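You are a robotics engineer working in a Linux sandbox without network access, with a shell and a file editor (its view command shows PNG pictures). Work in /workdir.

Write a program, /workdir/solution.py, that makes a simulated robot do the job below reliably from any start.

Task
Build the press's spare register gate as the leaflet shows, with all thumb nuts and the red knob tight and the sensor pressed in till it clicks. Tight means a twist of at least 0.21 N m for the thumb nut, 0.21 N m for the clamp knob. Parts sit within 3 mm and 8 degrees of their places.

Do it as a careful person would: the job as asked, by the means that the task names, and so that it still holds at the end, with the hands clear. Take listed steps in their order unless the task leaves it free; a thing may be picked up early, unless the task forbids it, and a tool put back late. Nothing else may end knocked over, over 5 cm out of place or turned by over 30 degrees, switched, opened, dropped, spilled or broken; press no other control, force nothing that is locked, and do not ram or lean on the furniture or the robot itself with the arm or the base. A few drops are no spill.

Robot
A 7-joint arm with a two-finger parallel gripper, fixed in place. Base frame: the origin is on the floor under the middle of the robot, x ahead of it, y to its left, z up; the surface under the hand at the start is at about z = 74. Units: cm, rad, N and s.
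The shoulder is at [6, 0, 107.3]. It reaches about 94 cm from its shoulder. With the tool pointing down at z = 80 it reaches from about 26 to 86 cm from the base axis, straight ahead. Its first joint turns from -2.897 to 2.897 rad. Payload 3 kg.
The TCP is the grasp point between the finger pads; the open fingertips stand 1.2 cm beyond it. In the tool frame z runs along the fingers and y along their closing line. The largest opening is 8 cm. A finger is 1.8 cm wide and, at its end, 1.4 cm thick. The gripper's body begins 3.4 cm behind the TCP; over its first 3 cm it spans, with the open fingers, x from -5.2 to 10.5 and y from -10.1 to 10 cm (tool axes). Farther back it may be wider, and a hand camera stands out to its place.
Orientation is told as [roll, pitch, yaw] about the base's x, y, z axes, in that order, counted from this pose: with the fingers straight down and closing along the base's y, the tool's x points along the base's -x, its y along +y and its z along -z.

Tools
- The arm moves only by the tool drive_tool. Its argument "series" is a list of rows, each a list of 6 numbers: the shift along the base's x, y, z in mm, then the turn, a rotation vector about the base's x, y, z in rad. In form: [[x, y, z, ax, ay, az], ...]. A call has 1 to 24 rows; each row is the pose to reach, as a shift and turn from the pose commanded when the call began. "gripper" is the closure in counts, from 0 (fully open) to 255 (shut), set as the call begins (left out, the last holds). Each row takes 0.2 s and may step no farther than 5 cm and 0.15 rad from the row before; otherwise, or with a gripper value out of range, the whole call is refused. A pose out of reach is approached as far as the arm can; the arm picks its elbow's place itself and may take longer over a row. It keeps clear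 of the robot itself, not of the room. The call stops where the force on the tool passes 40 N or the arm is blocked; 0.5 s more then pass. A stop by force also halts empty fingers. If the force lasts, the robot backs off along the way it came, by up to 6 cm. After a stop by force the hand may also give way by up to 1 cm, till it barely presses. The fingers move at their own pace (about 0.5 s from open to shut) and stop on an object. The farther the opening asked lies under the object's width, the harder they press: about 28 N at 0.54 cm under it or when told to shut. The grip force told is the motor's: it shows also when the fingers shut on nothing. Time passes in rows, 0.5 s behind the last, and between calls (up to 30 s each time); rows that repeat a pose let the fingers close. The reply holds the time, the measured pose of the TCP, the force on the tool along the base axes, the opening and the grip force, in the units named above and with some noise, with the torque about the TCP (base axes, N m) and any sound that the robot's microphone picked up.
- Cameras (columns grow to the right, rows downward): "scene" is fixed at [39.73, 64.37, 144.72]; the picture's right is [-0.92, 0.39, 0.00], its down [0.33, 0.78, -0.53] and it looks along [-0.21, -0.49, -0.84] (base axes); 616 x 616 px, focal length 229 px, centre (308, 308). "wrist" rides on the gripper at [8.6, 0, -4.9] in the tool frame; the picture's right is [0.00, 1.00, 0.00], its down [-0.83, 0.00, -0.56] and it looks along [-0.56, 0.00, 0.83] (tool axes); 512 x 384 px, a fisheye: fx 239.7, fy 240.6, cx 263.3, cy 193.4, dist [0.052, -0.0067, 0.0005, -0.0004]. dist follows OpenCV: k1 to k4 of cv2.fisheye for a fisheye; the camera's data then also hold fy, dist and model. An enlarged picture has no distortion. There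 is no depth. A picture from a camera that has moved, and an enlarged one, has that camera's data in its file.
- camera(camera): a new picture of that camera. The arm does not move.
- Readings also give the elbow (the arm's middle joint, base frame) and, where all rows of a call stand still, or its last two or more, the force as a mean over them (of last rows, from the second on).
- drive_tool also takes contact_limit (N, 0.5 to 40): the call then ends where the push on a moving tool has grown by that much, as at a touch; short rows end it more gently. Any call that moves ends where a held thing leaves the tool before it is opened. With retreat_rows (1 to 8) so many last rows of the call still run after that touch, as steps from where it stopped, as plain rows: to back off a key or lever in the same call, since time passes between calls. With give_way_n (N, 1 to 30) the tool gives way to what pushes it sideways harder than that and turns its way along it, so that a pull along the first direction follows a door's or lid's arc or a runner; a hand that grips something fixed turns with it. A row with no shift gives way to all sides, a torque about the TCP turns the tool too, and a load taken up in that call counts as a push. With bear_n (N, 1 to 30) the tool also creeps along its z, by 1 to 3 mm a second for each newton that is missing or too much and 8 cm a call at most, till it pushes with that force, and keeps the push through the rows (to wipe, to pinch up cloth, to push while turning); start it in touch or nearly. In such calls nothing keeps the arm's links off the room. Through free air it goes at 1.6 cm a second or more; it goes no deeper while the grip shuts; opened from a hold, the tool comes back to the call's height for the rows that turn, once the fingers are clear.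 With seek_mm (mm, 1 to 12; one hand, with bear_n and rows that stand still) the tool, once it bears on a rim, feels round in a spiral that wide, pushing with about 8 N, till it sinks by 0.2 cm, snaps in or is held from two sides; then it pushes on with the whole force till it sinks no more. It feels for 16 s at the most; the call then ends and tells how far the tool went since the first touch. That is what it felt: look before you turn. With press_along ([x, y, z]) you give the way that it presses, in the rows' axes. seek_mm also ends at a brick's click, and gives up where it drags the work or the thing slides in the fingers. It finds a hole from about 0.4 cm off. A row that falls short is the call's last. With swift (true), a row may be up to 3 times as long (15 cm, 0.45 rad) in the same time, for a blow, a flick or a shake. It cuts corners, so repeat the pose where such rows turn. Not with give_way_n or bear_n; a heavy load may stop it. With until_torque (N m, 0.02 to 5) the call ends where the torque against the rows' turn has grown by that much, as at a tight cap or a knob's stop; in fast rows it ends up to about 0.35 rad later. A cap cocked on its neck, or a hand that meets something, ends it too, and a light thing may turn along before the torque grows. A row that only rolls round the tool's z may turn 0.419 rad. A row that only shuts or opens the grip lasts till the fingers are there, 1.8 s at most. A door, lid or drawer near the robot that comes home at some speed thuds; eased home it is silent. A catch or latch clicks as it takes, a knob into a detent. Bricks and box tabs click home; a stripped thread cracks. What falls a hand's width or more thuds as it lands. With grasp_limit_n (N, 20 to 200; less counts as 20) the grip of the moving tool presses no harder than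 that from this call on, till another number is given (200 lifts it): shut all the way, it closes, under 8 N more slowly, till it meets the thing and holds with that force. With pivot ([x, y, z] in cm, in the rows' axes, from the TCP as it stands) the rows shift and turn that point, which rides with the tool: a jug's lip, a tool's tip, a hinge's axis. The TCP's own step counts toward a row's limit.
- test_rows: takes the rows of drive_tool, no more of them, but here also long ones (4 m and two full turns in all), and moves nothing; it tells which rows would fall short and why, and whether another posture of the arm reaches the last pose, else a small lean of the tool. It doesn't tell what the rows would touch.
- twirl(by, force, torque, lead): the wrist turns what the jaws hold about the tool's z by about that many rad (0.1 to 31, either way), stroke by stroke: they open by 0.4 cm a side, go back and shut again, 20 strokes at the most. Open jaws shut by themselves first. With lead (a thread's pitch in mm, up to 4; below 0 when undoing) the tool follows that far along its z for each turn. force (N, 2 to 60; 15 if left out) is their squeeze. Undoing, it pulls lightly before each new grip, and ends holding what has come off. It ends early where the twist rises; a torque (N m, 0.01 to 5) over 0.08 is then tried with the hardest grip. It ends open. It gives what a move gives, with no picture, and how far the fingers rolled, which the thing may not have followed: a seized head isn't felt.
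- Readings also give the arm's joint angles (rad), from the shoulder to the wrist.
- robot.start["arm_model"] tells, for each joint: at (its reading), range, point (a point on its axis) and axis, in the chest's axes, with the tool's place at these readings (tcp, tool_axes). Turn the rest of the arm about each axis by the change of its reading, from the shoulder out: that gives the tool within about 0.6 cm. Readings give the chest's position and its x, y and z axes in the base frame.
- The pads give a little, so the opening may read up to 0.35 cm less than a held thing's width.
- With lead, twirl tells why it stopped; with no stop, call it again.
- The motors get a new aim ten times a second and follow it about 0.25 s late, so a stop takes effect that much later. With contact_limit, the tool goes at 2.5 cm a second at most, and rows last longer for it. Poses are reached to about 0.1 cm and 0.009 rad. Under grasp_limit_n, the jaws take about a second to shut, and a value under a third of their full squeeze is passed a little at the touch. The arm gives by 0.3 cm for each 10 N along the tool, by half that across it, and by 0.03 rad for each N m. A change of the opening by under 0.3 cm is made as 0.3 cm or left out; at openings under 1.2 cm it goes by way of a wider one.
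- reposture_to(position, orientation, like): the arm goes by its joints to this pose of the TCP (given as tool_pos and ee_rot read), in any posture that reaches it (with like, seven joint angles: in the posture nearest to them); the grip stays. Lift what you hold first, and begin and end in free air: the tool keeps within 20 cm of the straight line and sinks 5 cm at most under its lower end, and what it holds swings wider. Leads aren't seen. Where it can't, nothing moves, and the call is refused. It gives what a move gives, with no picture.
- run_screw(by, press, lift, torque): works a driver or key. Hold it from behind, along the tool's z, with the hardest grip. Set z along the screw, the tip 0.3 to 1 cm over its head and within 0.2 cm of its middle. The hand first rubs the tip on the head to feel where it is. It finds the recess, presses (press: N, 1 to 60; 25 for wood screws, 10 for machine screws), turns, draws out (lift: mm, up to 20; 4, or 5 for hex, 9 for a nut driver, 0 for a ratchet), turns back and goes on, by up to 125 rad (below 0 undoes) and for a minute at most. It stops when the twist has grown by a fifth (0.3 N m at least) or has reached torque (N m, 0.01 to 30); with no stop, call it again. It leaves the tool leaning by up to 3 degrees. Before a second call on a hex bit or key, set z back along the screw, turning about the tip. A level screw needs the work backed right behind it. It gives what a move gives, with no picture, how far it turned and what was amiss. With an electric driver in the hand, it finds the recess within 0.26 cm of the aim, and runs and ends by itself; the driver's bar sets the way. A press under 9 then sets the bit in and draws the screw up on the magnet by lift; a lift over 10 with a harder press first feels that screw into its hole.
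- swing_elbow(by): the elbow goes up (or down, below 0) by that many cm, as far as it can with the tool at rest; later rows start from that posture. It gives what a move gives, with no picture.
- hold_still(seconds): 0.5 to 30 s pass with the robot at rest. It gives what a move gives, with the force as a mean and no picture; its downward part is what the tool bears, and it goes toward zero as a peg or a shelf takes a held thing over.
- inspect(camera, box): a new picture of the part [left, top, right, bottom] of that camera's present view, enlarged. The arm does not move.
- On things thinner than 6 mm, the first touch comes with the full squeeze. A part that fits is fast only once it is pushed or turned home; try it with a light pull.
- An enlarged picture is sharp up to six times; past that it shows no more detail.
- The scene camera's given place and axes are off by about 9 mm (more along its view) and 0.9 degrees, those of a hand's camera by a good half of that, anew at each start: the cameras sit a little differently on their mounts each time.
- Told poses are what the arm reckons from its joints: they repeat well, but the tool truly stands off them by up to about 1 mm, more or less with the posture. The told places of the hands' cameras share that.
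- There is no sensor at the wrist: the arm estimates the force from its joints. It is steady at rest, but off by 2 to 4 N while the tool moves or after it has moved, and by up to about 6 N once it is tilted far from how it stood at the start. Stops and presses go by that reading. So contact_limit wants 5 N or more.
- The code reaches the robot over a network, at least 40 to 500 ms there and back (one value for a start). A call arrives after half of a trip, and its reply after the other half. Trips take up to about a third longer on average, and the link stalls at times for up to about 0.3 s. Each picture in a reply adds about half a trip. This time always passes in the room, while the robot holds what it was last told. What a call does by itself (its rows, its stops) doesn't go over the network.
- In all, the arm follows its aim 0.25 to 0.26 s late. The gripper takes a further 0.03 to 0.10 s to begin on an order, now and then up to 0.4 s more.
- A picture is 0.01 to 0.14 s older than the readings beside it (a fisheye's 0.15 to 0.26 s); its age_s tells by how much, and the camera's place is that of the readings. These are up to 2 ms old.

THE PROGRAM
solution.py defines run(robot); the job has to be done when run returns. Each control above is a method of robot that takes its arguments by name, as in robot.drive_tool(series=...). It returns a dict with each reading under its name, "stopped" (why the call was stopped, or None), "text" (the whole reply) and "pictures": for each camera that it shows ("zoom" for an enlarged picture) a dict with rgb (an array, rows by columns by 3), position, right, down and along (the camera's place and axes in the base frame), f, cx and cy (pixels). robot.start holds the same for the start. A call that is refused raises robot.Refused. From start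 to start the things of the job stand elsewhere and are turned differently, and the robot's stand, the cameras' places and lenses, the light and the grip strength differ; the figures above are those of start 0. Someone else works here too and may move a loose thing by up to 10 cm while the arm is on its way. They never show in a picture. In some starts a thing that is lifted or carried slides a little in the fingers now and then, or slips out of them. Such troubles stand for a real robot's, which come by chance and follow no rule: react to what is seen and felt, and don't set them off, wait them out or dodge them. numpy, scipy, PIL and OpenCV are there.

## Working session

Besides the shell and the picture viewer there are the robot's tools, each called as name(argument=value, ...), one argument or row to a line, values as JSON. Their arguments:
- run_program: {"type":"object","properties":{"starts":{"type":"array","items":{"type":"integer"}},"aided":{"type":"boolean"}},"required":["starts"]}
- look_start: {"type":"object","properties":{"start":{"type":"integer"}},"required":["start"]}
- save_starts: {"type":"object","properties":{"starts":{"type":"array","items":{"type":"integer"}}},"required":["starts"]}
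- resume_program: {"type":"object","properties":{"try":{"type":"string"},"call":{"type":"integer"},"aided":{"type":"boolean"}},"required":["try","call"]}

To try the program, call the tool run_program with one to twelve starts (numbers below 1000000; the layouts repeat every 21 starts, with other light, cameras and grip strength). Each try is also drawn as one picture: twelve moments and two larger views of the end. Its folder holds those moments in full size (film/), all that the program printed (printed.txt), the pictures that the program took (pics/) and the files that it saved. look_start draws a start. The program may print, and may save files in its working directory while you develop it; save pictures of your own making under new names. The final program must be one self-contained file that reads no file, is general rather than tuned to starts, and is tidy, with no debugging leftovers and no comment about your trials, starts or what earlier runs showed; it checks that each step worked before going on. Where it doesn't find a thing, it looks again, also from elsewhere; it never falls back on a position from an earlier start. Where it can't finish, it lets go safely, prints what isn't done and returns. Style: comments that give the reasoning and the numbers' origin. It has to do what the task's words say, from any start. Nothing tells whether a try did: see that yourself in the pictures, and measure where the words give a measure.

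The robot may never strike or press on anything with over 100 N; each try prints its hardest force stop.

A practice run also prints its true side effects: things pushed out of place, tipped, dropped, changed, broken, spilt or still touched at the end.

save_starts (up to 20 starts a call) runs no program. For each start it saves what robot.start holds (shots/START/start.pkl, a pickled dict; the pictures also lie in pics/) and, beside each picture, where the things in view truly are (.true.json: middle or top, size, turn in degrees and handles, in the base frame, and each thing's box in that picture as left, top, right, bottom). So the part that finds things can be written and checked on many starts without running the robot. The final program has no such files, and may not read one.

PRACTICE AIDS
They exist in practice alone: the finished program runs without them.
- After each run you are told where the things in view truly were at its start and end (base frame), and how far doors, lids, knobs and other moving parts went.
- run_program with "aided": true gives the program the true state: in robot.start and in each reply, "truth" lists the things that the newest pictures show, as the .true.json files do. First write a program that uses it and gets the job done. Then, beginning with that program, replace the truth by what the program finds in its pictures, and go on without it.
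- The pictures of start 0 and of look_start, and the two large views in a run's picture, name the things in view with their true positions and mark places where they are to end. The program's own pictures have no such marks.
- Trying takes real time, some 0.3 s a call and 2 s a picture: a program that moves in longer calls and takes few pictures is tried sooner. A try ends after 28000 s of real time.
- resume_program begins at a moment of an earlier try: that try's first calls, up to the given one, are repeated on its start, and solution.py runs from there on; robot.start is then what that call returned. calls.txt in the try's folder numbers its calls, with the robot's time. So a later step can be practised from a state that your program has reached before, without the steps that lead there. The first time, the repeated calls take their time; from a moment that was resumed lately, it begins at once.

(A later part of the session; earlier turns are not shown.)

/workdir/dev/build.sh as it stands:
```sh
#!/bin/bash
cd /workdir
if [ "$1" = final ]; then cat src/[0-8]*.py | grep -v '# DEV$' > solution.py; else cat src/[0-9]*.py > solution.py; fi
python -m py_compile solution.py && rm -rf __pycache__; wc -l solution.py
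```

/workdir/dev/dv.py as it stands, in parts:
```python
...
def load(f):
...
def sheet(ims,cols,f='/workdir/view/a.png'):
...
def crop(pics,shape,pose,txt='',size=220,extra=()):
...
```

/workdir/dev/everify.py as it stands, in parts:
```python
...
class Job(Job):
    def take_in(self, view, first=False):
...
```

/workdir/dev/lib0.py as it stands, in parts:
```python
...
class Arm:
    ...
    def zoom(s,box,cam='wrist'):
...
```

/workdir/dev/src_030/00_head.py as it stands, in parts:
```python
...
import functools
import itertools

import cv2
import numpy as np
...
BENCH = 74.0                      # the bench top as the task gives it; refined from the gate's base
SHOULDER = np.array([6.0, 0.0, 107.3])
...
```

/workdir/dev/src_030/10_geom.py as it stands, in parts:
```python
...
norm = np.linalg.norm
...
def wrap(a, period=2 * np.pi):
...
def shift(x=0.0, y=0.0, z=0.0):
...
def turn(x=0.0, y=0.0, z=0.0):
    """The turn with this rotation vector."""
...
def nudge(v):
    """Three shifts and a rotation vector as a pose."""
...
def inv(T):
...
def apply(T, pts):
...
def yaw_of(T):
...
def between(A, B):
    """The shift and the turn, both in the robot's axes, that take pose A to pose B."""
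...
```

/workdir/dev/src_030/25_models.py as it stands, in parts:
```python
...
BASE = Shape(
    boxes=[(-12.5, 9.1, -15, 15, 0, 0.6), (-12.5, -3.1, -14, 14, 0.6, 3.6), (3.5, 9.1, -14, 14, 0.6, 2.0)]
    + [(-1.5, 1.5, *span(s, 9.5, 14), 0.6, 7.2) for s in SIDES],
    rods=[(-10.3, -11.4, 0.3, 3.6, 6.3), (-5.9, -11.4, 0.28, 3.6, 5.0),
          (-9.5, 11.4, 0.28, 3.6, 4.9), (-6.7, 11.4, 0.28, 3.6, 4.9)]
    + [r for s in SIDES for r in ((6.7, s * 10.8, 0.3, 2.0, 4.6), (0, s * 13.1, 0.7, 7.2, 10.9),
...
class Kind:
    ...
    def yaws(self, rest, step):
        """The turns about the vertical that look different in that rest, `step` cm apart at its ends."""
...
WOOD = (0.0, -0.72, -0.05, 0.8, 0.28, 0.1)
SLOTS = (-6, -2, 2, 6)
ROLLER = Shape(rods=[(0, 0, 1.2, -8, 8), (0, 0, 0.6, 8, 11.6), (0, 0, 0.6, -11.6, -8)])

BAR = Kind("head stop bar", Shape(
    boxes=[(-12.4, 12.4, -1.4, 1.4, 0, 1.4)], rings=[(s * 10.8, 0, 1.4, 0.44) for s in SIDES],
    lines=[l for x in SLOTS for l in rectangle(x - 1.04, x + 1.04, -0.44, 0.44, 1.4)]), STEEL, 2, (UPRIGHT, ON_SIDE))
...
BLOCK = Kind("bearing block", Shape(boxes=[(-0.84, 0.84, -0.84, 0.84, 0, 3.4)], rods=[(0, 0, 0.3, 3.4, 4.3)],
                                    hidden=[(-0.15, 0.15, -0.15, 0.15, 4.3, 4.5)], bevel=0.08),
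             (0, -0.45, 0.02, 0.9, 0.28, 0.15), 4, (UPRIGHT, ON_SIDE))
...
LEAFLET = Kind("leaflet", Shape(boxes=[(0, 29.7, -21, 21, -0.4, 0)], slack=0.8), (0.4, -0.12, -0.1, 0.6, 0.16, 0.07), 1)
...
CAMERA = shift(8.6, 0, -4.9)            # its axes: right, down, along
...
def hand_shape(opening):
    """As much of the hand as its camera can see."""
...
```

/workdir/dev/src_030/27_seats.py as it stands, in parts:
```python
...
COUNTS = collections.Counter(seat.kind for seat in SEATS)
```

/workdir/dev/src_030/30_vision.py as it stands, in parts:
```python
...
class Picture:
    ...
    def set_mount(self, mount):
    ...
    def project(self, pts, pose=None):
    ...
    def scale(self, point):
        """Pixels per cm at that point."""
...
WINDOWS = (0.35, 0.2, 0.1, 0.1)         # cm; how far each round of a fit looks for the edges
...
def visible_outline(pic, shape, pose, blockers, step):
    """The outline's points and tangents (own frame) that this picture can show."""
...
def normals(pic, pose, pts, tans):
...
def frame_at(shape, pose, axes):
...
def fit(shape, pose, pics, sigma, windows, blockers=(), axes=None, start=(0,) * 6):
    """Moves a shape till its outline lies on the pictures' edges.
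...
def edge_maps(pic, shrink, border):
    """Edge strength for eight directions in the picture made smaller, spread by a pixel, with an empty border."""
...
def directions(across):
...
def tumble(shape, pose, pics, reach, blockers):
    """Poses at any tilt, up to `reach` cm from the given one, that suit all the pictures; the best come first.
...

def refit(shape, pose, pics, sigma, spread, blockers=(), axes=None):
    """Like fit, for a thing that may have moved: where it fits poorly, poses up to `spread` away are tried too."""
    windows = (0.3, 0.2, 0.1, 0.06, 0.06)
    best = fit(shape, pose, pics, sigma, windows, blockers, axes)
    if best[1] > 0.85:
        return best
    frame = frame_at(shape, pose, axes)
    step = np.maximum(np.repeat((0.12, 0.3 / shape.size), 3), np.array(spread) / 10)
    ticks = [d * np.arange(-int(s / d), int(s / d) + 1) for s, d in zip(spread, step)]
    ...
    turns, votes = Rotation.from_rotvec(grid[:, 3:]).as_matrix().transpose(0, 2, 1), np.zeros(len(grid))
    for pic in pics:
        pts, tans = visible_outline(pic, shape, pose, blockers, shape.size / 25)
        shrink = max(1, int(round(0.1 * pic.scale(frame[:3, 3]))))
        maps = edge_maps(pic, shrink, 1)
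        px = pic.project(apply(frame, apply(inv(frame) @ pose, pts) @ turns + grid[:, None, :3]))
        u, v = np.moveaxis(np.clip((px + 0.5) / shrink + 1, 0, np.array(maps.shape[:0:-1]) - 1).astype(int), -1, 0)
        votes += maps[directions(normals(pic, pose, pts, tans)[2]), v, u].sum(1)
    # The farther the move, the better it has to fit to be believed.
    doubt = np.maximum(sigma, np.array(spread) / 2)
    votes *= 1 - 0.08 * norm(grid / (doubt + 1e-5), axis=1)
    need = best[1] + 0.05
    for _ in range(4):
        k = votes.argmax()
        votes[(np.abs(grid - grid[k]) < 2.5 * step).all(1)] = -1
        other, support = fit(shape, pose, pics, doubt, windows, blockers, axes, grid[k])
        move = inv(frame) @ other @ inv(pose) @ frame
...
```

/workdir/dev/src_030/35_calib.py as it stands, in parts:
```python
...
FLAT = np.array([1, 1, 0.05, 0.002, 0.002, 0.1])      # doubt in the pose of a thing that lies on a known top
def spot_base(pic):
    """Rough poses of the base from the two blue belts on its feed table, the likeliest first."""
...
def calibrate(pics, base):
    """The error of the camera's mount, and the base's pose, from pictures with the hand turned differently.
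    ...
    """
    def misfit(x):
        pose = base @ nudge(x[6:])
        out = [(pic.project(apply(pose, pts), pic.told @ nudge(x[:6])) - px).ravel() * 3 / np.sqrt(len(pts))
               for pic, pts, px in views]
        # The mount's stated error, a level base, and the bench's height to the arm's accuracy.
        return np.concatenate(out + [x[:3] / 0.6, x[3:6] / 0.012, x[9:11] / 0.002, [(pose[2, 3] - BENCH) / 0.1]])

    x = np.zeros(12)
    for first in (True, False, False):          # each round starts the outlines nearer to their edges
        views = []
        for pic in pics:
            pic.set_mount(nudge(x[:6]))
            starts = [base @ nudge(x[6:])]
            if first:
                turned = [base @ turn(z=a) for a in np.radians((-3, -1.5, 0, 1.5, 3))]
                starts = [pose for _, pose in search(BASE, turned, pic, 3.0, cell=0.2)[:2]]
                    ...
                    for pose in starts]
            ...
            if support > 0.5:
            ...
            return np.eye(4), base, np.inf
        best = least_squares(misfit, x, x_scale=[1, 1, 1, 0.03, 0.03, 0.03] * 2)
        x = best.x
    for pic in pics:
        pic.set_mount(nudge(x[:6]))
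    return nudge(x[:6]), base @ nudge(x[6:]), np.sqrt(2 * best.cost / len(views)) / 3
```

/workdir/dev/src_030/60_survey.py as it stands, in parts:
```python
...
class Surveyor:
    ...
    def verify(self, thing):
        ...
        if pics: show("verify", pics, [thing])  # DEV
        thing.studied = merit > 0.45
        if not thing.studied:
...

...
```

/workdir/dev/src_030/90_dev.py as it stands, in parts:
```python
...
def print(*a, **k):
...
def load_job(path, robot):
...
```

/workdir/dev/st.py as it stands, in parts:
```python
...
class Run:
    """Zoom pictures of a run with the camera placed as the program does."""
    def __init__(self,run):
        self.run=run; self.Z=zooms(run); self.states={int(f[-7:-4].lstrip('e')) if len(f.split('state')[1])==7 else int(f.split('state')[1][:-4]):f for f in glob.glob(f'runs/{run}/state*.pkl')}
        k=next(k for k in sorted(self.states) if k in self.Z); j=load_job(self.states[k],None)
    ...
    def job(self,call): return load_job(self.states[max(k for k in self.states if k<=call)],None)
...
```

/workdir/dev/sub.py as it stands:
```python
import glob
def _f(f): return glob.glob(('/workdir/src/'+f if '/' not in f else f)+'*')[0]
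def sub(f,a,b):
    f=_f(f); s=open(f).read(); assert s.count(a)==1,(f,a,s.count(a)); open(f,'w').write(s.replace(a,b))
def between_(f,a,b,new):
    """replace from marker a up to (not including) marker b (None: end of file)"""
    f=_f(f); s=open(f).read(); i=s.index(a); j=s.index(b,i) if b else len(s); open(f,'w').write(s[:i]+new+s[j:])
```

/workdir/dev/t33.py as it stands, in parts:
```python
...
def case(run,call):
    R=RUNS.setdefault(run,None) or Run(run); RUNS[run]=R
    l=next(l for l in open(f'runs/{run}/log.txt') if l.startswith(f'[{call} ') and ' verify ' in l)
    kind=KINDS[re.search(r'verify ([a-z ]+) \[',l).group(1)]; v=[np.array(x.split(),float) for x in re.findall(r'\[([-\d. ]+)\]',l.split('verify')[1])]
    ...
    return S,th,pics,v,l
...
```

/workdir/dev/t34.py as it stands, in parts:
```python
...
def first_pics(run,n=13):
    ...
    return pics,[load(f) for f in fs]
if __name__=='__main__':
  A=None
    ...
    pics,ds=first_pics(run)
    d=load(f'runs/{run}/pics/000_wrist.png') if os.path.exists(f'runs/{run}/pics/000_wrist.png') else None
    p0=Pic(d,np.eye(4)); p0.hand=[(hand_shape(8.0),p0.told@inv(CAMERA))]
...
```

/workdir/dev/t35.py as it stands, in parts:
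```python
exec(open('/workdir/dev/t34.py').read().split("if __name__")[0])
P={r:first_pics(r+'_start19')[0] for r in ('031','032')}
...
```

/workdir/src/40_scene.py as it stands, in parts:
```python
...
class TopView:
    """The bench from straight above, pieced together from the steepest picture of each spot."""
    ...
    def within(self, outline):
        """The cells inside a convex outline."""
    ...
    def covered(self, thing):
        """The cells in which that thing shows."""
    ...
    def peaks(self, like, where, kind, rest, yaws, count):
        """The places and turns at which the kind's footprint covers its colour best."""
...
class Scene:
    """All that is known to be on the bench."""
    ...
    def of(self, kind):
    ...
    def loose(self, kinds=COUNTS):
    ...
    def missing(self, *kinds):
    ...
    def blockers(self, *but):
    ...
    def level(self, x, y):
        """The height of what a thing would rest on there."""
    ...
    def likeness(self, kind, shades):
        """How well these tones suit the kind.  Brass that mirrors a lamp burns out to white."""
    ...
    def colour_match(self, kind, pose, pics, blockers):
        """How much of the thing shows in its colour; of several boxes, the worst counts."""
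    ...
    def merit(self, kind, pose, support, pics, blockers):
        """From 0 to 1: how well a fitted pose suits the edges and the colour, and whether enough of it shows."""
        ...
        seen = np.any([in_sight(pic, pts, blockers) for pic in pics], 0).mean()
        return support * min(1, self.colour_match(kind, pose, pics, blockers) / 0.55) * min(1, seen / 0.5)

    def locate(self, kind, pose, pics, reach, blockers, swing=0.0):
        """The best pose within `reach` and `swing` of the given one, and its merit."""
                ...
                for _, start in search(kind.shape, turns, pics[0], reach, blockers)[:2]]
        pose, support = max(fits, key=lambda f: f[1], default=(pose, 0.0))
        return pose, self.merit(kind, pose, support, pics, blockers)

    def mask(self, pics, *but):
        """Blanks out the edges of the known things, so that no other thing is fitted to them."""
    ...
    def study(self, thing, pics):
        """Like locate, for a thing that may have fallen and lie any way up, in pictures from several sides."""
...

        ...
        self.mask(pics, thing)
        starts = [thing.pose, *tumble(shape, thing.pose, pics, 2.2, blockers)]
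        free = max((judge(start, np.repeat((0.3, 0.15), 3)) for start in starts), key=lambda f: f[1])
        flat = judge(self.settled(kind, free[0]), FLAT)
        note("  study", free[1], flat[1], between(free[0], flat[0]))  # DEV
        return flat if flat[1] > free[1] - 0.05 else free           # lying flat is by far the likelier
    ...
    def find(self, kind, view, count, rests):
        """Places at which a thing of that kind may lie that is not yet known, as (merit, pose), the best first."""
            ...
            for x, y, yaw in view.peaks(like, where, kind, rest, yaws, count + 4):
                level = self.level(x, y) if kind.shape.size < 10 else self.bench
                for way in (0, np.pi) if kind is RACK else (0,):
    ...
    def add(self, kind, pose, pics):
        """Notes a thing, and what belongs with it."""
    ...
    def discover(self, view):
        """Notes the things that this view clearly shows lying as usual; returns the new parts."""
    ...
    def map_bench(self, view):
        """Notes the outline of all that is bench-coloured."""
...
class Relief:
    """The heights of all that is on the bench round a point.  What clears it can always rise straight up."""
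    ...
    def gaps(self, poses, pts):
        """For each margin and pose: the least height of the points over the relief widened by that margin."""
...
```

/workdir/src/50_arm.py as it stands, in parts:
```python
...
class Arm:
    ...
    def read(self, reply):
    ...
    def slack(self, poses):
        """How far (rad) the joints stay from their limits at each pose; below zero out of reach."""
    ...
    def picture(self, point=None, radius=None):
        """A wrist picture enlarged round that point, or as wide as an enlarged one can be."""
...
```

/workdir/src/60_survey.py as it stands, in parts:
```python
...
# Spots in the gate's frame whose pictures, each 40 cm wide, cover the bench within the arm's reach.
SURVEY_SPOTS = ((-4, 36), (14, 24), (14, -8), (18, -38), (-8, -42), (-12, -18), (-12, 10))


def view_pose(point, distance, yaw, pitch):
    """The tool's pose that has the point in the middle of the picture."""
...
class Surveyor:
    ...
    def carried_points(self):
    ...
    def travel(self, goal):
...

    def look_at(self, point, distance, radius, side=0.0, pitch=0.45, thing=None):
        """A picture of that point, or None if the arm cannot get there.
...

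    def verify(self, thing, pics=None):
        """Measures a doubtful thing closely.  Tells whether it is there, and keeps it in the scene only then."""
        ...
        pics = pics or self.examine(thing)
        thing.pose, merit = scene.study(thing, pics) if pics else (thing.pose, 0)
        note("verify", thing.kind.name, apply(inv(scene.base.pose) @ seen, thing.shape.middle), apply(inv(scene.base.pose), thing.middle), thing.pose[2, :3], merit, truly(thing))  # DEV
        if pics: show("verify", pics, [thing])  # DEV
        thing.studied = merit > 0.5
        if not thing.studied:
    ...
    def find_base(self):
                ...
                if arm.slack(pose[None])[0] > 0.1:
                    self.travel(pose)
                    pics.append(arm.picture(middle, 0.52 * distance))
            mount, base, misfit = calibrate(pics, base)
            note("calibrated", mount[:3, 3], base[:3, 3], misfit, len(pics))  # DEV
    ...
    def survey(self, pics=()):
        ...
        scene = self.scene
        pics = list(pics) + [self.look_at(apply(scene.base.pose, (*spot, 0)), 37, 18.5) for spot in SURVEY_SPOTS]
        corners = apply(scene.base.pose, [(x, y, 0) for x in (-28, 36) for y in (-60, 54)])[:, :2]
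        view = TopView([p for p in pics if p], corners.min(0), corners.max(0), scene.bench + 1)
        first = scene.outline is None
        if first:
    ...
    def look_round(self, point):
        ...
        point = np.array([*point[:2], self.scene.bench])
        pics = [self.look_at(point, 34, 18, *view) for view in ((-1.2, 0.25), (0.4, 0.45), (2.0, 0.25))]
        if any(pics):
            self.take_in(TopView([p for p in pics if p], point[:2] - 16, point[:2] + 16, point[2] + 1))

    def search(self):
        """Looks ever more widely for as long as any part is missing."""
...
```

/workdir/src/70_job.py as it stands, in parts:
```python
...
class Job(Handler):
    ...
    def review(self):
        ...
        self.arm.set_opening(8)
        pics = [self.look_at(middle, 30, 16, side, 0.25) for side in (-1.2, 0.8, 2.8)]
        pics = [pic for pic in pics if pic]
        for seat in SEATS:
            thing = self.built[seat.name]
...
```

run_program(
  starts=[19],
)

```text
start 19: the program ran to its end; ended at 301 s after 244 calls; force stops 0; side effects: none; picture: runs/034_start19/film.png
truly, at the start (base frame, cm): drive roller middle [-0.1, 73.6, 76.6], turned 47.0 degrees; pinch roller middle [-4.5, 77.7, 76.6], turned 47.0 degrees; bridge bar middle [12.8, 74.8, 74.6], turned 48.0 degrees; head stop bar middle [13.4, 63.4, 74.7], turned 52.0 degrees; stop finger middle [55.7, 42.9, 76.6], turned -48.0 degrees; stop finger middle [59.5, 38.7, 76.6], turned -48.0 degrees; stop finger middle [63.2, 34.5, 76.6], turned -48.0 degrees; stop finger middle [66.9, 30.3, 76.6], turned -48.0 degrees; bearing block middle [38.3, 46.5, 76.8], turned 129.0 degrees; pinch spring middle [37.6, 32.6, 75.0], turned 6.0 degrees; bearing block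 middle [30.9, 26.4, 76.2], turned -21.0 degrees; pinch spring middle [48.5, 23.4, 75.0], turned 16.0 degrees; side guide middle [50.4, 51.4, 74.7], turned 147.0 degrees; jogger pad middle [52.7, 14.4, 75.1], turned 43.0 degrees; clamp knob middle [26.6, 30.4, 74.8], turned -165.0 degrees; sheet sensor middle [38.9, 16.1, 75.1], turned 112.0 degrees
truly, at the end (base frame, cm): drive roller middle [-0.1, 73.6, 76.6], turned 47.0 degrees; pinch roller middle [-4.5, 77.7, 76.6], turned 47.0 degrees; bridge bar middle [12.8, 74.8, 74.6], turned 48.0 degrees; head stop bar middle [13.4, 63.4, 74.7], turned 52.0 degrees; stop finger middle [55.7, 42.9, 76.6], turned -48.0 degrees; stop finger middle [59.5, 38.7, 76.6], turned -48.0 degrees; stop finger middle [63.2, 34.5, 76.6], turned -48.0 degrees; stop finger middle [66.9, 30.3, 76.6], turned -48.0 degrees; bearing block middle [38.3, 46.5, 76.8], turned 129.0 degrees; pinch spring middle [37.6, 32.6, 75.0], turned 6.0 degrees; bearing block middle [30.9, 26.4, 76.2], turned -21.0 degrees; pinch spring middle [48.5, 23.4, 75.0], turned 16.0 degrees; side guide middle [50.4, 51.4, 74.7], turned 147.0 degrees; jogger pad middle [52.7, 14.4, 75.1], turned 43.0 degrees; clamp knob middle [26.6, 30.4, 74.8], turned -165.0 degrees; sheet sensor middle [38.9, 16.1, 75.1], turned 112.0 degrees
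Not done: head stop bar, left bar nut, right bar nut, stop finger 1, stop finger 2, stop finger 3, stop finger 4, drive roller, pinch roller, left block, right block, left spring, right spring, bridge bar, left bridge nut, right bridge nut, sheet sensor, jogger pad, side guide, clamp knob.
real 374s
```

```bash
cd /workdir && cat runs/034_start19/log.txt | tr -s ' ' | grep -v PRINT | sort -k4 -n -r | head -8; echo; cat runs/034_start19/log.txt | tr -s ' ' | head -12
```

```text
[4 3s] 0 0.352 0.017 [-0.1 0. 0. -0.1 -0.1 0.4] [ 0.9 -1. -0.4 -1.6 0.6 -0.8]
[156 189s] 2 0.261 0.023 [ 0. 0. 0. -0.3 -0. -0.3] [ 0.8 -1.3 -0.7 -1.7 -1.6 -0.7]
[8 8s] 1 0.238 0.034 [-0.1 0. 0. 0. -0. -0.2] [ 0.9 -1.3 -0.7 -2.3 0.2 0. ]
[238 292s] 4 0.221 0.026 [ 0.1 0. 0.1 0.2 -0.2 0.5] [ 0.7 -1.4 -0.3 -1.9 -0.1 0.2]
[170 209s] 5 0.214 0.042 [ 0.1 0. 0. -0.2 0.2 0.4] [ 0.9 -1.3 -0.5 -2. -0.5 0.2]
[48 57s] 5 0.197 0.013 [ 0. 0. 0. -0.1 0. 0.4] [ 0.8 -1.5 -0.7 -1.9 -0.3 -0.9]
[230 282s] 2 0.19 0.022 [ 0. 0.1 -0.1 -0.3 0.2 -0.2] [ 0.9 -1.7 -0.7 -1.2 -0.8 -1.5]
[226 277s] 1 0.18 0.029 [ 0. 0. -0.1 -0.1 0. -0.5] [ 0.9 -1.2 -0.4 -2.4 0. -0.2]

[4 3s] 0 0.352 0.017 [-0.1 0. 0. -0.1 -0.1 0.4] [ 0.9 -1. -0.4 -1.6 0.6 -0.8]
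[8 8s] 1 0.238 0.034 [-0.1 0. 0. 0. -0. -0.2] [ 0.9 -1.3 -0.7 -2.3 0.2 0. ]
[12 13s] 2 0.082 0.032 [ 0. 0. -0.1 -0.2 0.1 -0.3] [ 0.9 -1.2 -0.6 -1.3 -0.4 -0.1]
[16 18s] 3 0.081 0.033 [ 0. 0. 0. 0.1 -0. -0.3] [ 0.8 -1.2 -0.4 -1.4 -1.5 -1.1]
[20 23s] 4 0.097 0.009 [0. 0. 0. 0.1 0. 0.3] [ 0.7 -1.3 -0.4 -1. -1.3 0.7]
[24 28s] 5 0.162 0.022 [ 0. 0. -0.1 -0.2 0.1 0.4] [ 1.1 -1.4 -0.4 -1.8 1.2 -0.7]
[28 32s] 0 0.12 0.021 [ 0. 0. 0. 0.2 -0.1 0.4] [ 0.6 -1.3 -0.5 -2.7 0.3 0.3]
[32 38s] 1 0.073 0.041 [-0.1 0. 0. 0.2 -0.2 -0.4] [ 1. -1.5 -0.2 -2. -0.4 -0.4]
[36 43s] 2 0.113 0.024 [-0.1 0. 0. -0.3 -0. -0.3] [ 1. -1.3 -0.6 -2.6 -1.6 -0.6]
[40 47s] 3 0.072 0.032 [ 0.1 -0.1 0.1 0.1 -0. -0.4] [ 0.8 -1.2 -0.5 -1.2 -1.8 -1.6]
[44 52s] 4 0.084 0.014 [0. 0. 0. 0. 0. 0.5] [ 1.2 -1.4 -0.6 -1.4 0.4 0.6]
[48 57s] 5 0.197 0.013 [ 0. 0. 0. -0.1 0. 0.4] [ 0.8 -1.5 -0.7 -1.9 -0.3 -0.9]
```

```bash
cd /workdir && cat > dev/t36.py <<'EOF'
# replay first survey offline:  t36.py run ...   (PERT=deg perturbs the mount)
exec(open('/workdir/dev/t34.py').read().split("if __name__")[0])
import re
def replay(run,pert=None,verbose=False):
    pics,ds=first_pics(run)
    d=load(f'runs/{run}/pics/000_wrist.png'); p0=Pic(d,np.eye(4)); p0.hand=[(hand_shape(8.0),p0.told@inv(CAMERA))]
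    M,B,mis=calibrate(pics[:6],spot_base(p0)[0][0])
    if pert is not None: M=M@pert
    for p in pics: p.set_mount(M)
    S=Scene(B,pics[:6]); c=apply(B,[(x,y,0) for x in (-28,36) for y in (-60,54)])[:,:2]
    V=TopView(pics,c.min(0),c.max(0),S.bench+1); S.map_bench(V)
    return S,V,pics,mis
if __name__=='__main__':
  for run in sys.argv[1:]:
    S,V,pics,mis=replay(run)
    print(run,mis,re.search(r'calibrated.*',open(f'runs/{run}/log.txt').read()).group(0)[-9:])
    for kind in (LEAFLET,BAR):
        like=S.likeness(kind,V.tones).astype(np.float32)
        for t in S.things:
            like[V.covered(t)]*=0.25
        rest=kind.rests[0]; yaws=kind.yaws(rest,1.5)
        if kind is LEAFLET: yaws=yaws[np.abs(wrap(yaws-yaw_of(S.base.pose)))<0.7]
        for x,y,yaw in V.peaks(like,V.within(S.outline),kind,rest,yaws,5):
            T=shift(x,y,S.bench)@turn(z=yaw)@rest
            P,m=S.locate(kind,T,pics,1.5,S.blockers(),yaws[1]-yaws[0])
            print('  ',kind.name,(inv(S.base.pose)@T)[:2,3].round(1),round(yaw,2),'->',(inv(S.base.pose)@P)[:2,3].round(1),round(m,2))
        f=S.find(kind,V,1,kind.rests[:1]); print(kind.name,[(round(m,2),(inv(S.base.pose)@P)[:2,3].round(1)) for m,P in f]); S.add(kind,f[0][1],pics)
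EOF
python dev/t36.py 031_start19 032_start19
```

```text
031_start19 0.7280335949442894 ] 0.658 6
   leaflet [23. -6.] 0.73 -> [23.1 -7.2] 0.5
   leaflet [39.8 -2.6] 0.79 -> [41.  -3.5] 0.09
   leaflet [23.3 -0. ] 0.73 -> [23.3 -0.2] 0.47
   leaflet [ 22.7 -11.7] 0.73 -> [ 23.  -10.3] 0.42
   leaflet [23.7  5.6] 0.73 -> [23.4  4. ] 0.49
leaflet [(np.float64(0.5), array([23.1, -7.2]))]
   head stop bar [-3.1 20.5] 0.89 -> [-3.3 20.2] 0.67
   head stop bar [ 0.4 20.8] 0.89 -> [ 0.6 20.7] 0.5
   head stop bar [-6.7 20.1] 0.89 -> [-7.3 19.8] 0.66
   head stop bar [ 3.9 21.2] 0.89 -> [ 4.6 21.2] 0.38
   head stop bar [-21.9  43.1] 1.78 -> [-21.5  42. ] 0.01
head stop bar [(np.float64(0.67), array([-3.3, 20.2]))]
032_start19 0.4422550731892923 ] 0.464 6
   leaflet [23.  -7.1] 0.76 -> [23.2 -7.1] 0.66
   leaflet [23.2 -1.3] 0.73 -> [23.4 -2.2] 0.51
   leaflet [ 22.7 -12.7] 0.76 -> [ 23.  -11.5] 0.46
   leaflet [40.2 -3. ] 0.79 -> [41.  -3.4] 0.07
   leaflet [23.5  4.4] 0.73 -> [23.6  4. ] 0.56
leaflet [(np.float64(0.66), array([23.2, -7.1]))]
   head stop bar [-3.2 20.4] 0.89 -> [-3.3 20.3] 0.85
   head stop bar [ 0.3 20.8] 0.89 -> [ 0.7 20.8] 0.66
   head stop bar [-6.8 20. ] 0.89 -> [-7.4 19.8] 0.69
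   head stop bar [ 3.8 21.1] 0.89 -> [ 4.6 21.3] 0.55
   head stop bar [ 7.5 21.7] 0.89 -> [ 6.  21.4] 0.48
head stop bar [(np.float64(0.85), array([-3.3, 20.3]))]
```

```bash
cd /workdir && cat > dev/t37.py <<'EOF'
exec(open('/workdir/dev/t34.py').read().split("if __name__")[0])
import re
from multiprocessing import Pool
def one(run):
    pics,ds=first_pics(run,6)
    d=load(f'runs/{run}/pics/000_wrist.png'); p0=Pic(d,np.eye(4)); p0.hand=[(hand_shape(8.0),p0.told@inv(CAMERA))]
    M,B,mis=calibrate(pics[:6],spot_base(p0)[0][0])
    res=[]
    for p in pics:
        T,s=fit(BASE,B,[p],np.array([1,1,1,.02,.02,.03]),(0.3,.2,.1,.1)); pts=visible_outline(p,BASE,T,(),1.5)[0]
        res.append(np.sqrt((norm(p.project(apply(T,pts))-p.project(apply(B,pts)),axis=1)**2).mean()))
    return f"{run} json {mis:.2f} tool {re.search(r'calibrated.*',open(f'runs/{run}/log.txt').read()).group(0)[-8:]} {np.round(res,2)}"
if __name__=='__main__':
    with Pool(4) as P:
        for l in P.map(one,sys.argv[1:]): print(l)
EOF
nproc; python dev/t37.py $(cd runs; ls -d 029_* 031_* 032_* 025_*)
```

```text
2
025_start1 json 0.42 tool  0.444 6 [0.36 0.14 0.4  0.48 0.26 0.45]
025_start3 json 0.75 tool  0.687 6 [0.38 1.05 0.45 0.37 0.65 1.04]
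025_start4 json 0.38 tool  0.374 5 [0.33 0.37 0.29 0.3  0.3  0.44]
025_start5 json 0.48 tool  0.509 6 [0.53 0.17 0.27 0.7  0.26 0.29]
025_start6 json 0.50 tool  0.532 6 [0.52 0.2  0.48 0.45 0.23 0.4 ]
025_start7 json 0.33 tool  0.439 6 [0.38 0.33 0.27 0.35 0.28 0.14]
029_start10 json 0.46 tool  0.561 6 [0.28 0.27 0.36 0.43 0.3  0.37]
029_start12 json 0.39 tool  0.366 6 [0.45 0.32 0.42 0.35 0.27 0.28]
029_start13 json 0.35 tool 9] 0.5 6 [0.38 0.19 0.35 0.23 0.22 0.37]
029_start14 json 0.41 tool  0.494 6 [0.31 0.11 0.36 0.5  0.33 0.3 ]
029_start15 json 0.41 tool  0.518 6 [0.42 0.28 0.34 0.28 0.19 0.46]
029_start17 json 0.41 tool  0.397 6 [0.44 0.17 0.35 0.35 0.36 0.43]
029_start2 json 0.37 tool  0.447 6 [0.25 0.38 0.3  0.46 0.25 0.4 ]
029_start9 json 0.42 tool  0.469 6 [0.4  0.27 0.37 0.32 0.3  0.25]
031_start0 json 0.46 tool  0.444 6 [0.57 0.38 0.23 0.55 0.26 0.34]
031_start14 json 0.45 tool  0.526 6 [0.35 0.32 0.43 0.51 0.35 0.29]
031_start16 json 0.48 tool ] 0.41 6 [0.58 0.68 0.34 0.21 0.24 0.34]
031_start18 json 0.45 tool  0.493 6 [0.32 0.25 0.38 0.45 0.44 0.41]
031_start19 json 0.73 tool  0.658 6 [0.37 0.18 1.18 0.71 0.53 0.57]
031_start8 json 0.35 tool  0.357 6 [0.2  0.31 0.25 0.39 0.37 0.3 ]
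032_start14 json 0.43 tool ] 0.44 6 [0.32 0.31 0.4  0.49 0.24 0.29]
032_start16 json 0.40 tool  0.467 6 [0.47 0.45 0.38 0.14 0.22 0.4 ]
032_start19 json 0.44 tool  0.464 6 [0.38 0.2  0.4  0.45 0.37 0.41]
032_start8 json 0.36 tool  0.456 6 [0.26 0.29 0.29 0.4  0.34 0.33]
```

```bash
cd /workdir && cat > /tmp/ed3.py <<'EOF'
exec(open('dev/sub.py').read())
sub('00', 'import itertools\n', 'import itertools\nimport time\n')
between_('60', '    def look_at(self', '    def verify(', '''    def shoot(self, pose, point, radius):
        self.travel(pose)
        time.sleep(0.3)                 # a picture may be 0.26 s old, and the arm has to stand by then
        return self.arm.picture(point, radius)

    def look_at(self, point, distance, radius, views, thing=None):
        """Pictures of that point from different places, one for each of the views as far as the arm gets there.

        A view is the hand's turn and pitch, and is kept as nearly as its reach and a free sight of the thing allow.
        At a pitch of 0.6 the camera would look straight down.
        """
        bearing = np.arctan2(point[1], point[0] - SHOULDER[0])
        sides, pitches = np.reshape(np.meshgrid(np.arange(-1.6, 3.3, 0.4), (0.45, 0.25, 0.05, -0.15, -0.35)), (2, -1))
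        poses = np.array([view_pose(point, distance, bearing + a, b) for a, b in zip(sides, pitches)])
        free = Relief(self.scene, point, 0.5, (2.5,)).gaps(poses, self.carried_points())[0] > 2.5
        free &= self.arm.slack(poses) > 0.2
        hidden = np.array([2 * self.scene.hidden(thing, pose) if thing else 0 for pose in poses])
        pics, eyes = [], (poses @ CAMERA)[:, :3, 3]
        for side, pitch in views:
            if free.any():
                k = np.where(free, 0.4 * np.abs(sides - side) + np.abs(pitches - pitch) + hidden, np.inf).argmin()
                pics.append(self.shoot(poses[k], point, radius))
                free &= norm(eyes - eyes[k], axis=1) > 0.2 * distance
        return pics

    def examine(self, thing):
        """Close, slanting pictures of a thing from three sides."""
        radius = thing.shape.size / 2 + 3
        return self.look_at(thing.middle, max(20, 2 * radius), radius, [(side, 0.05) for side in AROUND], thing)

''')
sub('60', '''SURVEY_SPOTS = ((-4, 36), (14, 24), (14, -8), (18, -38), (-8, -42), (-12, -18), (-12, 10))
''', '''SURVEY_SPOTS = ((-4, 36), (14, 24), (14, -8), (18, -38), (-8, -42), (-12, -18), (-12, 10))
AROUND = (-1.2, 0.8, 2.8)               # turns of the hand, a third of a circle apart, that its last joint allows
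''')
sub('60', '''        thing.pose, merit = scene.study(thing, pics) if pics else (thing.pose, 0)
''', '''        # From one side alone, even a drawing may pass for a part.
        thing.pose, merit = scene.study(thing, pics) if len(pics) > 1 else (seen, 0)
''')
sub('60', 'thing.studied = merit > 0.5', 'thing.studied = merit > 0.45')
sub('60', '''                    self.travel(pose)
                    pics.append(arm.picture(middle, 0.52 * distance))
''', '''                    pics.append(self.shoot(pose, middle, 0.52 * distance))
''')
sub('60', '''        pics = list(pics) + [self.look_at(apply(scene.base.pose, (*spot, 0)), 37, 18.5) for spot in SURVEY_SPOTS]
''', '''        pics = list(pics)
        for spot in SURVEY_SPOTS:
            pics += self.look_at(apply(scene.base.pose, (*spot, 0)), 37, 18.5, [(0, 0.45)])
''')
sub('60', 'TopView([p for p in pics if p], corners', 'TopView(pics, corners')
sub('60', '''        pics = [self.look_at(point, 34, 18, *view) for view in ((-1.2, 0.25), (0.4, 0.45), (2.0, 0.25))]
        if any(pics):
            self.take_in(TopView([p for p in pics if p], point[:2] - 16, point[:2] + 16, point[2] + 1))
''', '''        if pics := self.look_at(point, 34, 18, ((-1.2, 0.25), (0.4, 0.45), (2.0, 0.25))):
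            self.take_in(TopView(pics, point[:2] - 16, point[:2] + 16, point[2] + 1))
''')
sub('70', '''        pics = [self.look_at(middle, 30, 16, side, 0.25) for side in (-1.2, 0.8, 2.8)]
        pics = [pic for pic in pics if pic]
''', '''        pics = self.look_at(middle, 30, 16, [(side, 0.25) for side in AROUND])
''')
between_('35', '    def misfit(x):', '    x = np.zeros(12)', '''    def errors(x):
        return [(pic.project(apply(base @ nudge(x[6:]), pts), pic.told @ nudge(x[:6])) - px).ravel() / np.sqrt(len(pts))
                for pic, pts, px in views]

    def misfit(x, weights):
        # The pictures, the mount's stated error, a level base, and the bench's height to the arm's accuracy.
        return np.concatenate([w * e for w, e in zip(weights, errors(x))]
                              + [x[:3] / 0.6, x[3:6] / 0.012, x[9:11] / 0.002, [((base @ nudge(x[6:]))[2, 3] - BENCH) / 0.1]])

''')
sub('35', '''        best = least_squares(misfit, x, x_scale=[1, 1, 1, 0.03, 0.03, 0.03] * 2)
        x = best.x
''', '''        off = np.zeros(len(views))
        for _ in range(4):              # pictures agree to about 0.4 px; one that is far off counts for less
            weights = 3 / (1 + np.maximum(off / 0.6 - 1, 0) ** 2 * 4)
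            x = least_squares(misfit, x, x_scale=[1, 1, 1, 0.03, 0.03, 0.03] * 2, args=(weights,)).x
            off = np.array([norm(e) for e in errors(x)])
''')
sub('35', 'np.sqrt(2 * best.cost / len(views)) / 3', 'np.median(off)')
EOF
python /tmp/ed3.py && dev/build.sh && python dev/t37.py 025_start3 031_start19 032_start19 031_start16 025_start5 && cat >> dev/t36.py <<'EOF'
EOF
sed -i "s/round(m,2))$/round(m,2),round(S.colour_match(kind,P,pics,S.blockers()),2))/" dev/t36.py && python dev/t36.py 031_start19 025_start3
```

```text
2300 solution.py
025_start3 json 0.50 tool  0.687 6 [0.36 1.53 0.34 0.42 0.6  0.89]
031_start19 json 0.47 tool  0.658 6 [0.34 0.21 1.74 0.54 0.46 0.49]
032_start19 json 0.39 tool  0.464 6 [0.38 0.2  0.4  0.45 0.36 0.41]
031_start16 json 0.32 tool ] 0.41 6 [0.55 0.74 0.33 0.22 0.23 0.3 ]
025_start5 json 0.28 tool  0.509 6 [0.46 0.16 0.27 0.79 0.24 0.3 ]
031_start19 0.47098209050192014 ] 0.658 6
   leaflet [23. -6.] 0.73 -> [23.2 -7.1] 0.54 0.89
   leaflet [39.8 -2.9] 0.81 -> [40.9 -3.2] 0.09 0.84
   leaflet [23.3 -0. ] 0.73 -> [23.3 -1.6] 0.46 0.88
   leaflet [ 22.7 -11.7] 0.73 -> [ 23.2 -10.2] 0.35 0.9
   leaflet [23.7  5.6] 0.73 -> [23.7  4. ] 0.36 0.81
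leaflet [(np.float64(0.54), array([23.2, -7.1]))]
   head stop bar [-3.3 20.4] 0.89 -> [-3.3 20.2] 0.69 0.83
   head stop bar [ 0.4 20.9] 0.89 -> [ 0.6 20.7] 0.51 0.81
   head stop bar [-6.8 20. ] 0.89 -> [-7.4 19.8] 0.68 0.79
   head stop bar [ 4.  21.3] 0.89 -> [ 4.6 21.2] 0.41 0.72
   head stop bar [-21.8  43.6] 1.84 -> [-21.1  42.5] 0.01 0.49
head stop bar [(np.float64(0.69), array([-3.3, 20.2]))]
025_start3 0.5049613469550945 ] 0.687 6
   leaflet [21.6  5.7] 0.73 -> [22.   5.7] 0.8 0.91
   leaflet [21.9 11.3] 0.73 -> [22.2 10.7] 0.54 0.91
   leaflet [21.2  0. ] 0.73 -> [21.7  0.2] 0.55 0.85
   leaflet [41.  -0.3] 0.79 -> [45.1  0.1] 0.0 0.0
   leaflet [41. -6.] 0.79 -> [45.1 -7. ] 0.0 0.0
leaflet [(np.float64(0.8), array([22. ,  5.7]))]
   head stop bar [ 4.4 20. ] 0.71 -> [ 4.2 19.9] 0.87 0.84
   head stop bar [ 8.  19.6] 0.71 -> [ 8.2 19.6] 0.66 0.82
   head stop bar [ 0.7 20.2] 0.71 -> [ 0.2 20.1] 0.68 0.79
   head stop bar [11.7 19.4] 0.71 -> [12.1 19.4] 0.6 0.76
   head stop bar [-3.  20.3] 0.71 -> [-3.8 20.3] 0.5 0.68
head stop bar [(np.float64(0.87), array([ 4.2, 19.9]))]
```

```bash
cd /workdir && cat > dev/t38.py <<'EOF'
exec(open('/workdir/dev/t34.py').read().split("if __name__")[0])
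P=first_pics('032_start19')[0]
d=load('runs/031_start19/pics/000_wrist.png'); p0=Pic(d,np.eye(4)); p0.hand=[(hand_shape(8.0),p0.told@inv(CAMERA))]; b=spot_base(p0)[0][0]
M,B,mis=calibrate(P[:6],b)
fs=sorted(glob.glob('runs/034_start19/pics/*zoom.png'),key=lambda f:int(f.split('/')[-1][:-9])); print(len(fs))
out=[]
for f in fs[2::3]:
    p=Pic(load(f),M); p.hand=[(hand_shape(8.0),p.told@inv(CAMERA))]
    T,s=fit(BASE,B,[p],np.array([1,1,1,.02,.02,.03]),(0.3,.2,.1,.1)); out.append(between(B,T)[:2])
out=np.array(out).reshape(-1,6,2); print(np.round(100*norm(out-np.median(out,0),axis=2)).astype(int))
EOF
python dev/t38.py
```

```text
180
[[2 1 0 0 1 1]
 [3 1 1 1 1 2]
 [1 2 1 1 1 2]
 [3 2 1 2 0 1]
 [1 1 1 2 1 1]
 [1 1 2 1 1 1]
 [3 1 3 2 0 1]
 [2 2 2 1 0 2]
 [1 2 2 1 2 0]
 [2 1 2 0 2 2]]
```

```bash
cd /workdir && cat > /tmp/ed4.py <<'EOF'
exec(open('dev/sub.py').read())
between_('30', 'def refit(', '    # The farther the move', '''def votes_after(moves, frame, shape, pose, pics, blockers):
    """How well the outline suits the edges after each of these moves, which are given in that frame."""
    turns, votes = Rotation.from_rotvec(moves[:, 3:]).as_matrix().transpose(0, 2, 1), np.zeros(len(moves))
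    for pic in pics:
        pts, tans = visible_outline(pic, shape, pose, blockers, shape.size / 25)
        shrink = max(1, int(round(0.1 * pic.scale(frame[:3, 3]))))
        maps = edge_maps(pic, shrink, 1)
        px = pic.project(apply(frame, apply(inv(frame) @ pose, pts) @ turns + moves[:, None, :3]))
        u, v = np.moveaxis(np.clip((px + 0.5) / shrink + 1, 0, np.array(maps.shape[:0:-1]) - 1).astype(int), -1, 0)
        votes += maps[directions(normals(pic, pose, pts, tans)[2]), v, u].sum(1)
    return votes


def slid(shape, pose, pics, blockers):
    """A long thing's sides fit wherever it is slid along them; this is the pose at which its ends and holes fit too."""
    moves = np.outer(np.arange(-11, 11, 0.08), np.eye(6)[(shape.high - shape.low).argmax()])
    return pose @ nudge(moves[votes_after(moves, pose, shape, pose, pics, blockers).argmax()])


def refit(shape, pose, pics, sigma, spread, blockers=(), axes=None):
    """Like fit, for a thing that may have moved: where it fits poorly, poses up to `spread` away are tried too."""
    windows = (0.3, 0.2, 0.1, 0.06, 0.06)
    best = fit(shape, pose, pics, sigma, windows, blockers, axes)
    if best[1] > 0.85:
        return best
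    frame = frame_at(shape, pose, axes)
    step = np.maximum(np.repeat((0.12, 0.3 / shape.size), 3), np.array(spread) / 10)
    ticks = [d * np.arange(-int(s / d), int(s / d) + 1) for s, d in zip(spread, step)]
    grid = np.stack(np.meshgrid(*ticks), -1).reshape(-1, 6)
    votes = votes_after(grid, frame, shape, pose, pics, blockers)
''')
sub('40', '''        pose, support = max(fits, key=lambda f: f[1], default=(pose, 0.0))
''', '''        if kind.shape.size > LONG:
            fits += [fit(kind.shape, slid(kind.shape, T, pics, blockers), pics, FLAT, WINDOWS, blockers) for T, _ in fits[:1]]
        pose, support = max(fits, key=lambda f: f[1], default=(pose, 0.0))
''')
sub('40', '''        starts = [thing.pose, *tumble(shape, thing.pose, pics, 2.2, blockers)]
''', '''        starts = [thing.pose, *tumble(shape, thing.pose, pics, 2.2, blockers)]
        if shape.size > LONG:
            starts += [slid(shape, start, pics, blockers) for start in starts]
''')
sub('40', '''level = self.level(x, y) if kind.shape.size < 10 else self.bench''', '''level = self.level(x, y) if kind.shape.size < LONG else self.bench''')
sub('25', '''SLOTS = (-6, -2, 2, 6)
''', '''LONG = 10                               # bars and rollers measure over 20 cm, the other parts under 9
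SLOTS = (-6, -2, 2, 6)
''')
EOF
python /tmp/ed4.py && dev/build.sh && python dev/t36.py 031_start19 025_start3 && cat > dev/t39.py <<'EOF'
# replay first surveys with the present code and compare with the recorded first checkpoint
exec(open('/workdir/dev/t36.py').read().split("if __name__=='__main__':\n  for run")[0])
from multiprocessing import Pool
def one(run):
    t0=time.time(); S,V,pics,mis=replay(run); S.discover(V)
    old=load_job(sorted(glob.glob(f'runs/{run}/state*.pkl'))[0],None).scene
    off=inv(S.base.pose); out=[]
    for t in S.things:
        d=min([norm(apply(off,t.middle)-apply(inv(old.base.pose),o.middle)) for o in old.of(t.kind)],default=99)
        if d>0.4: out.append(f'{t.kind.name} {d:.1f}')
    return f"{run} n {len(S.things)}/{len(old.things)} missing {[k.name for k in COUNTS if S.missing(k)]} {out} {time.time()-t0:.0f}s"
if __name__=='__main__':
    with Pool(2) as P:
        for l in P.imap(one,sys.argv[1:]): print(l,flush=True)
EOF
timeout 500 python dev/t39.py $(cd runs; ls -d 029_* 032_* 025_*)
```

```text
2317 solution.py
031_start19 0.47098209050192014 ] 0.658 6
   leaflet [23. -6.] 0.73 -> [23.2 -7.1] 0.54 0.9
   leaflet [39.8 -2.9] 0.81 -> [40.9 -3.2] 0.09 0.84
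   leaflet [23.3 -0. ] 0.73 -> [23.3 -7.1] 0.52 0.89
   leaflet [ 22.7 -11.7] 0.73 -> [23.3 -7. ] 0.63 0.89
   leaflet [23.7  5.6] 0.73 -> [23.3 -7.1] 0.51 0.89
leaflet [(np.float64(0.63), array([23.3, -7. ]))]
   head stop bar [-3.3 20.4] 0.89 -> [-3.3 20.2] 0.7 0.83
   head stop bar [ 0.4 20.9] 0.89 -> [-3.3 20.2] 0.7 0.83
   head stop bar [-6.8 20. ] 0.89 -> [-3.3 20.2] 0.83 0.83
   head stop bar [ 4.  21.3] 0.89 -> [-3.3 20.2] 0.7 0.83
   head stop bar [-21.8  43.6] 1.84 -> [-21.1  42.5] 0.01 0.49
head stop bar [(np.float64(0.83), array([-3.3, 20.2]))]
025_start3 0.5049613469550945 ] 0.687 6
   leaflet [21.6  5.7] 0.73 -> [22.   5.7] 0.8 0.91
   leaflet [21.9 11.3] 0.73 -> [22.   5.7] 0.79 0.91
   leaflet [21.2  0. ] 0.73 -> [22.   5.7] 0.8 0.91
   leaflet [41.  -0.3] 0.79 -> [45.1  0.1] 0.0 0.0
   leaflet [41. -6.] 0.79 -> [45.1 -7. ] 0.0 0.0
leaflet [(np.float64(0.8), array([22. ,  5.7]))]
   head stop bar [ 4.4 20. ] 0.71 -> [ 4.2 19.9] 0.87 0.84
   head stop bar [ 8.  19.6] 0.71 -> [ 4.2 19.9] 0.86 0.85
   head stop bar [ 0.7 20.2] 0.71 -> [ 4.2 19.9] 0.87 0.84
   head stop bar [11.7 19.4] 0.71 -> [ 4.2 19.9] 0.86 0.85
   head stop bar [-3.  20.3] 0.71 -> [ 4.2 19.8] 0.85 0.84
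head stop bar [(np.float64(0.87), array([ 4.2, 19.9]))]
025_start1 n 25/25 missing [] [] 31s
025_start3 n 25/25 missing [] [] 32s
025_start4 n 25/25 missing [] [] 29s
025_start5 n 25/25 missing [] ['leaflet 1.0', 'stand 1.1'] 26s
025_start6 n 25/25 missing [] [] 31s
025_start7 n 24/25 missing ['bearing block'] [] 31s
029_start10 n 25/25 missing [] [] 30s
029_start12 n 25/25 missing [] [] 32s
029_start13 n 25/25 missing [] ['stop finger 0.5'] 25s
029_start14 n 24/25 missing ['bearing block'] ['stop finger 0.6', 'cradle 0.4'] 31s
029_start15 n 25/25 missing [] ['cradle 0.4'] 24s
029_start17 n 25/25 missing [] [] 31s
029_start2 n 24/25 missing ['bearing block'] [] 25s
029_start9 n 25/25 missing [] ['cradle 0.4'] 30s
032_start14 n 24/25 missing ['bearing block'] [] 30s
032_start16 n 25/25 missing [] [] 25s
032_start19 n 25/25 missing [] [] 28s
032_start8 n 24/25 missing ['bearing block'] ['leaflet 0.8', 'stand 0.8'] 26s
```

```bash
cd /workdir && cat > dev/t40.py <<'EOF'
# support / colour of the TRUE cases of everify
exec(open('/workdir/dev/st.py').read())
import re
ims=[]
for run in ('032_start8','032_start14','032_start16','032_start19'):
    R=Run(run); L=[l for l in open(f'runs/{run}/log.txt') if ' TRUE ' in l]
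    S=R.job(10**6).scene
    for l,th in zip(L,S.loose()):
        if th.kind.name not in sys.argv[1].split(','): continue
        call=int(l[1:].split()[0]); pics=[R.pic(c) for c in sorted(c for c in R.Z if c<=call)[-3:]]
        bl=S.blockers(th); S.mask(pics,th)
        P,s=fit(th.shape,th.pose,pics,np.array([.2,.2,.1,.01,.01,.1]),WINDOWS,bl)
        print(run,th.kind.name,'support %.2f colour %.2f merit %.2f'%(s,S.colour_match(th.kind,P,pics,bl),S.merit(th.kind,P,s,pics,bl)),[round(fit(th.shape,P,[p],0.03*FLAT,(.1,),bl)[1],2) for p in pics])
        ims+=[crop([p],th.shape,P,'',200) for p in pics]
sheet(ims,6)
EOF
python dev/t40.py "bearing block"
```

```text
032_start8 bearing block support 0.71 colour 0.89 merit 0.71 [np.float64(0.7), np.float64(0.65), np.float64(0.87)]
032_start8 bearing block support 0.68 colour 0.91 merit 0.68 [np.float64(0.74), np.float64(0.61), np.float64(0.71)]
032_start14 bearing block support 0.68 colour 0.56 merit 0.68 [np.float64(0.63), np.float64(0.74), np.float64(0.67)]
032_start14 bearing block support 0.59 colour 0.69 merit 0.59 [np.float64(0.57), np.float64(0.57), np.float64(0.68)]
032_start16 bearing block support 0.65 colour 0.89 merit 0.65 [np.float64(0.61), np.float64(0.66), np.float64(0.58)]
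032_start16 bearing block support 0.63 colour 0.88 merit 0.63 [np.float64(0.66), np.float64(0.66), np.float64(0.71)]
032_start19 bearing block support 0.71 colour 0.91 merit 0.71 [np.float64(0.69), np.float64(0.71), np.float64(0.71)]
032_start19 bearing block support 0.50 colour 0.62 merit 0.50 [np.float64(0.5), np.float64(0.5), np.float64(0.54)]
```

View /workdir/view/a.png

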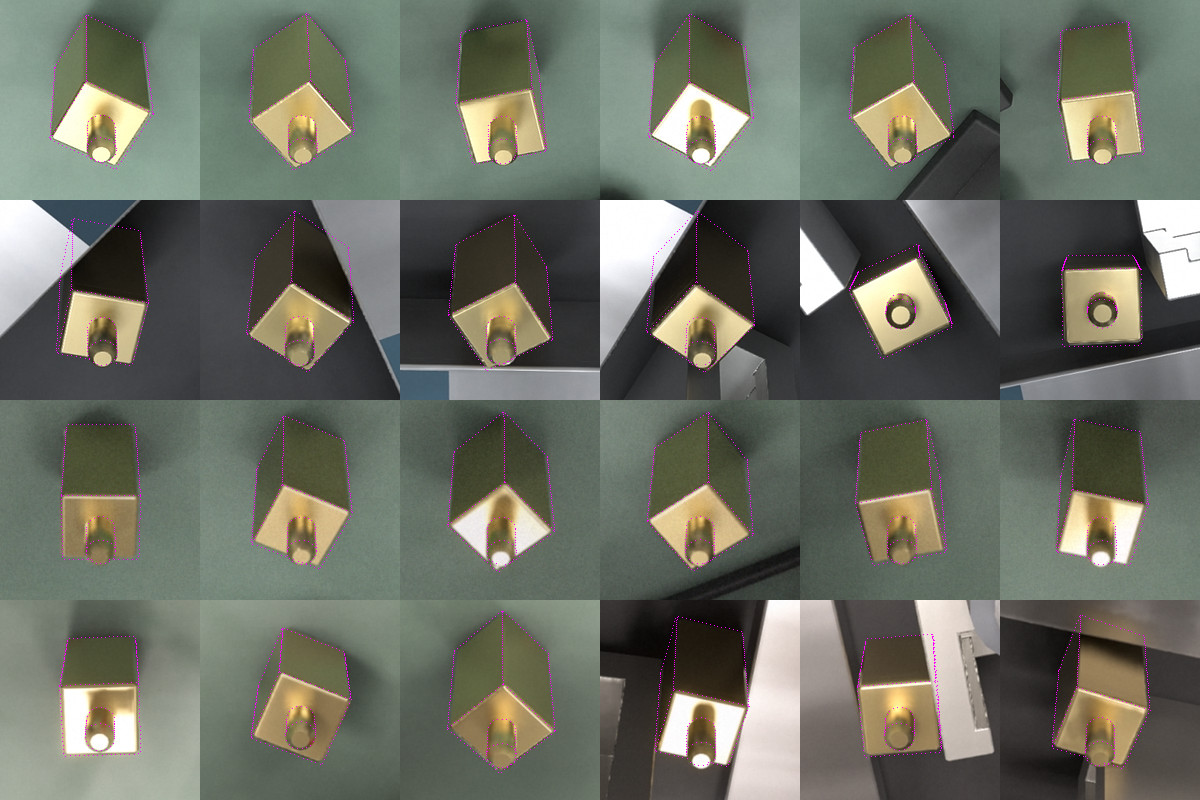

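```bash
cd /workdir && cat > /tmp/ed5.py <<'EOF'
exec(open('dev/sub.py').read())
sub('40', '''        return support * min(1, self.colour_match''', '''        if kind is BLOCK:               # its sides mirror the ground, so a fifth of its edges never show
            support /= 0.8
        return support * min(1, self.colour_match''')
EOF
python /tmp/ed5.py && dev/build.sh && timeout 500 python dev/t39.py $(cd runs; ls -d 029_* 032_* 025_*) | grep -v "25/25 missing \[\] \[\]"
```

```text
2319 solution.py
025_start5 n 25/25 missing [] ['leaflet 1.0', 'stand 1.1'] 22s
029_start13 n 25/25 missing [] ['stop finger 0.5'] 22s
029_start14 n 24/25 missing ['bearing block'] ['stop finger 0.6', 'cradle 0.4'] 26s
029_start15 n 25/25 missing [] ['cradle 0.4'] 21s
029_start9 n 25/25 missing [] ['cradle 0.4'] 25s
032_start14 n 24/25 missing ['bearing block'] [] 27s
032_start8 n 25/25 missing [] ['leaflet 0.8', 'stand 0.8'] 27s
```

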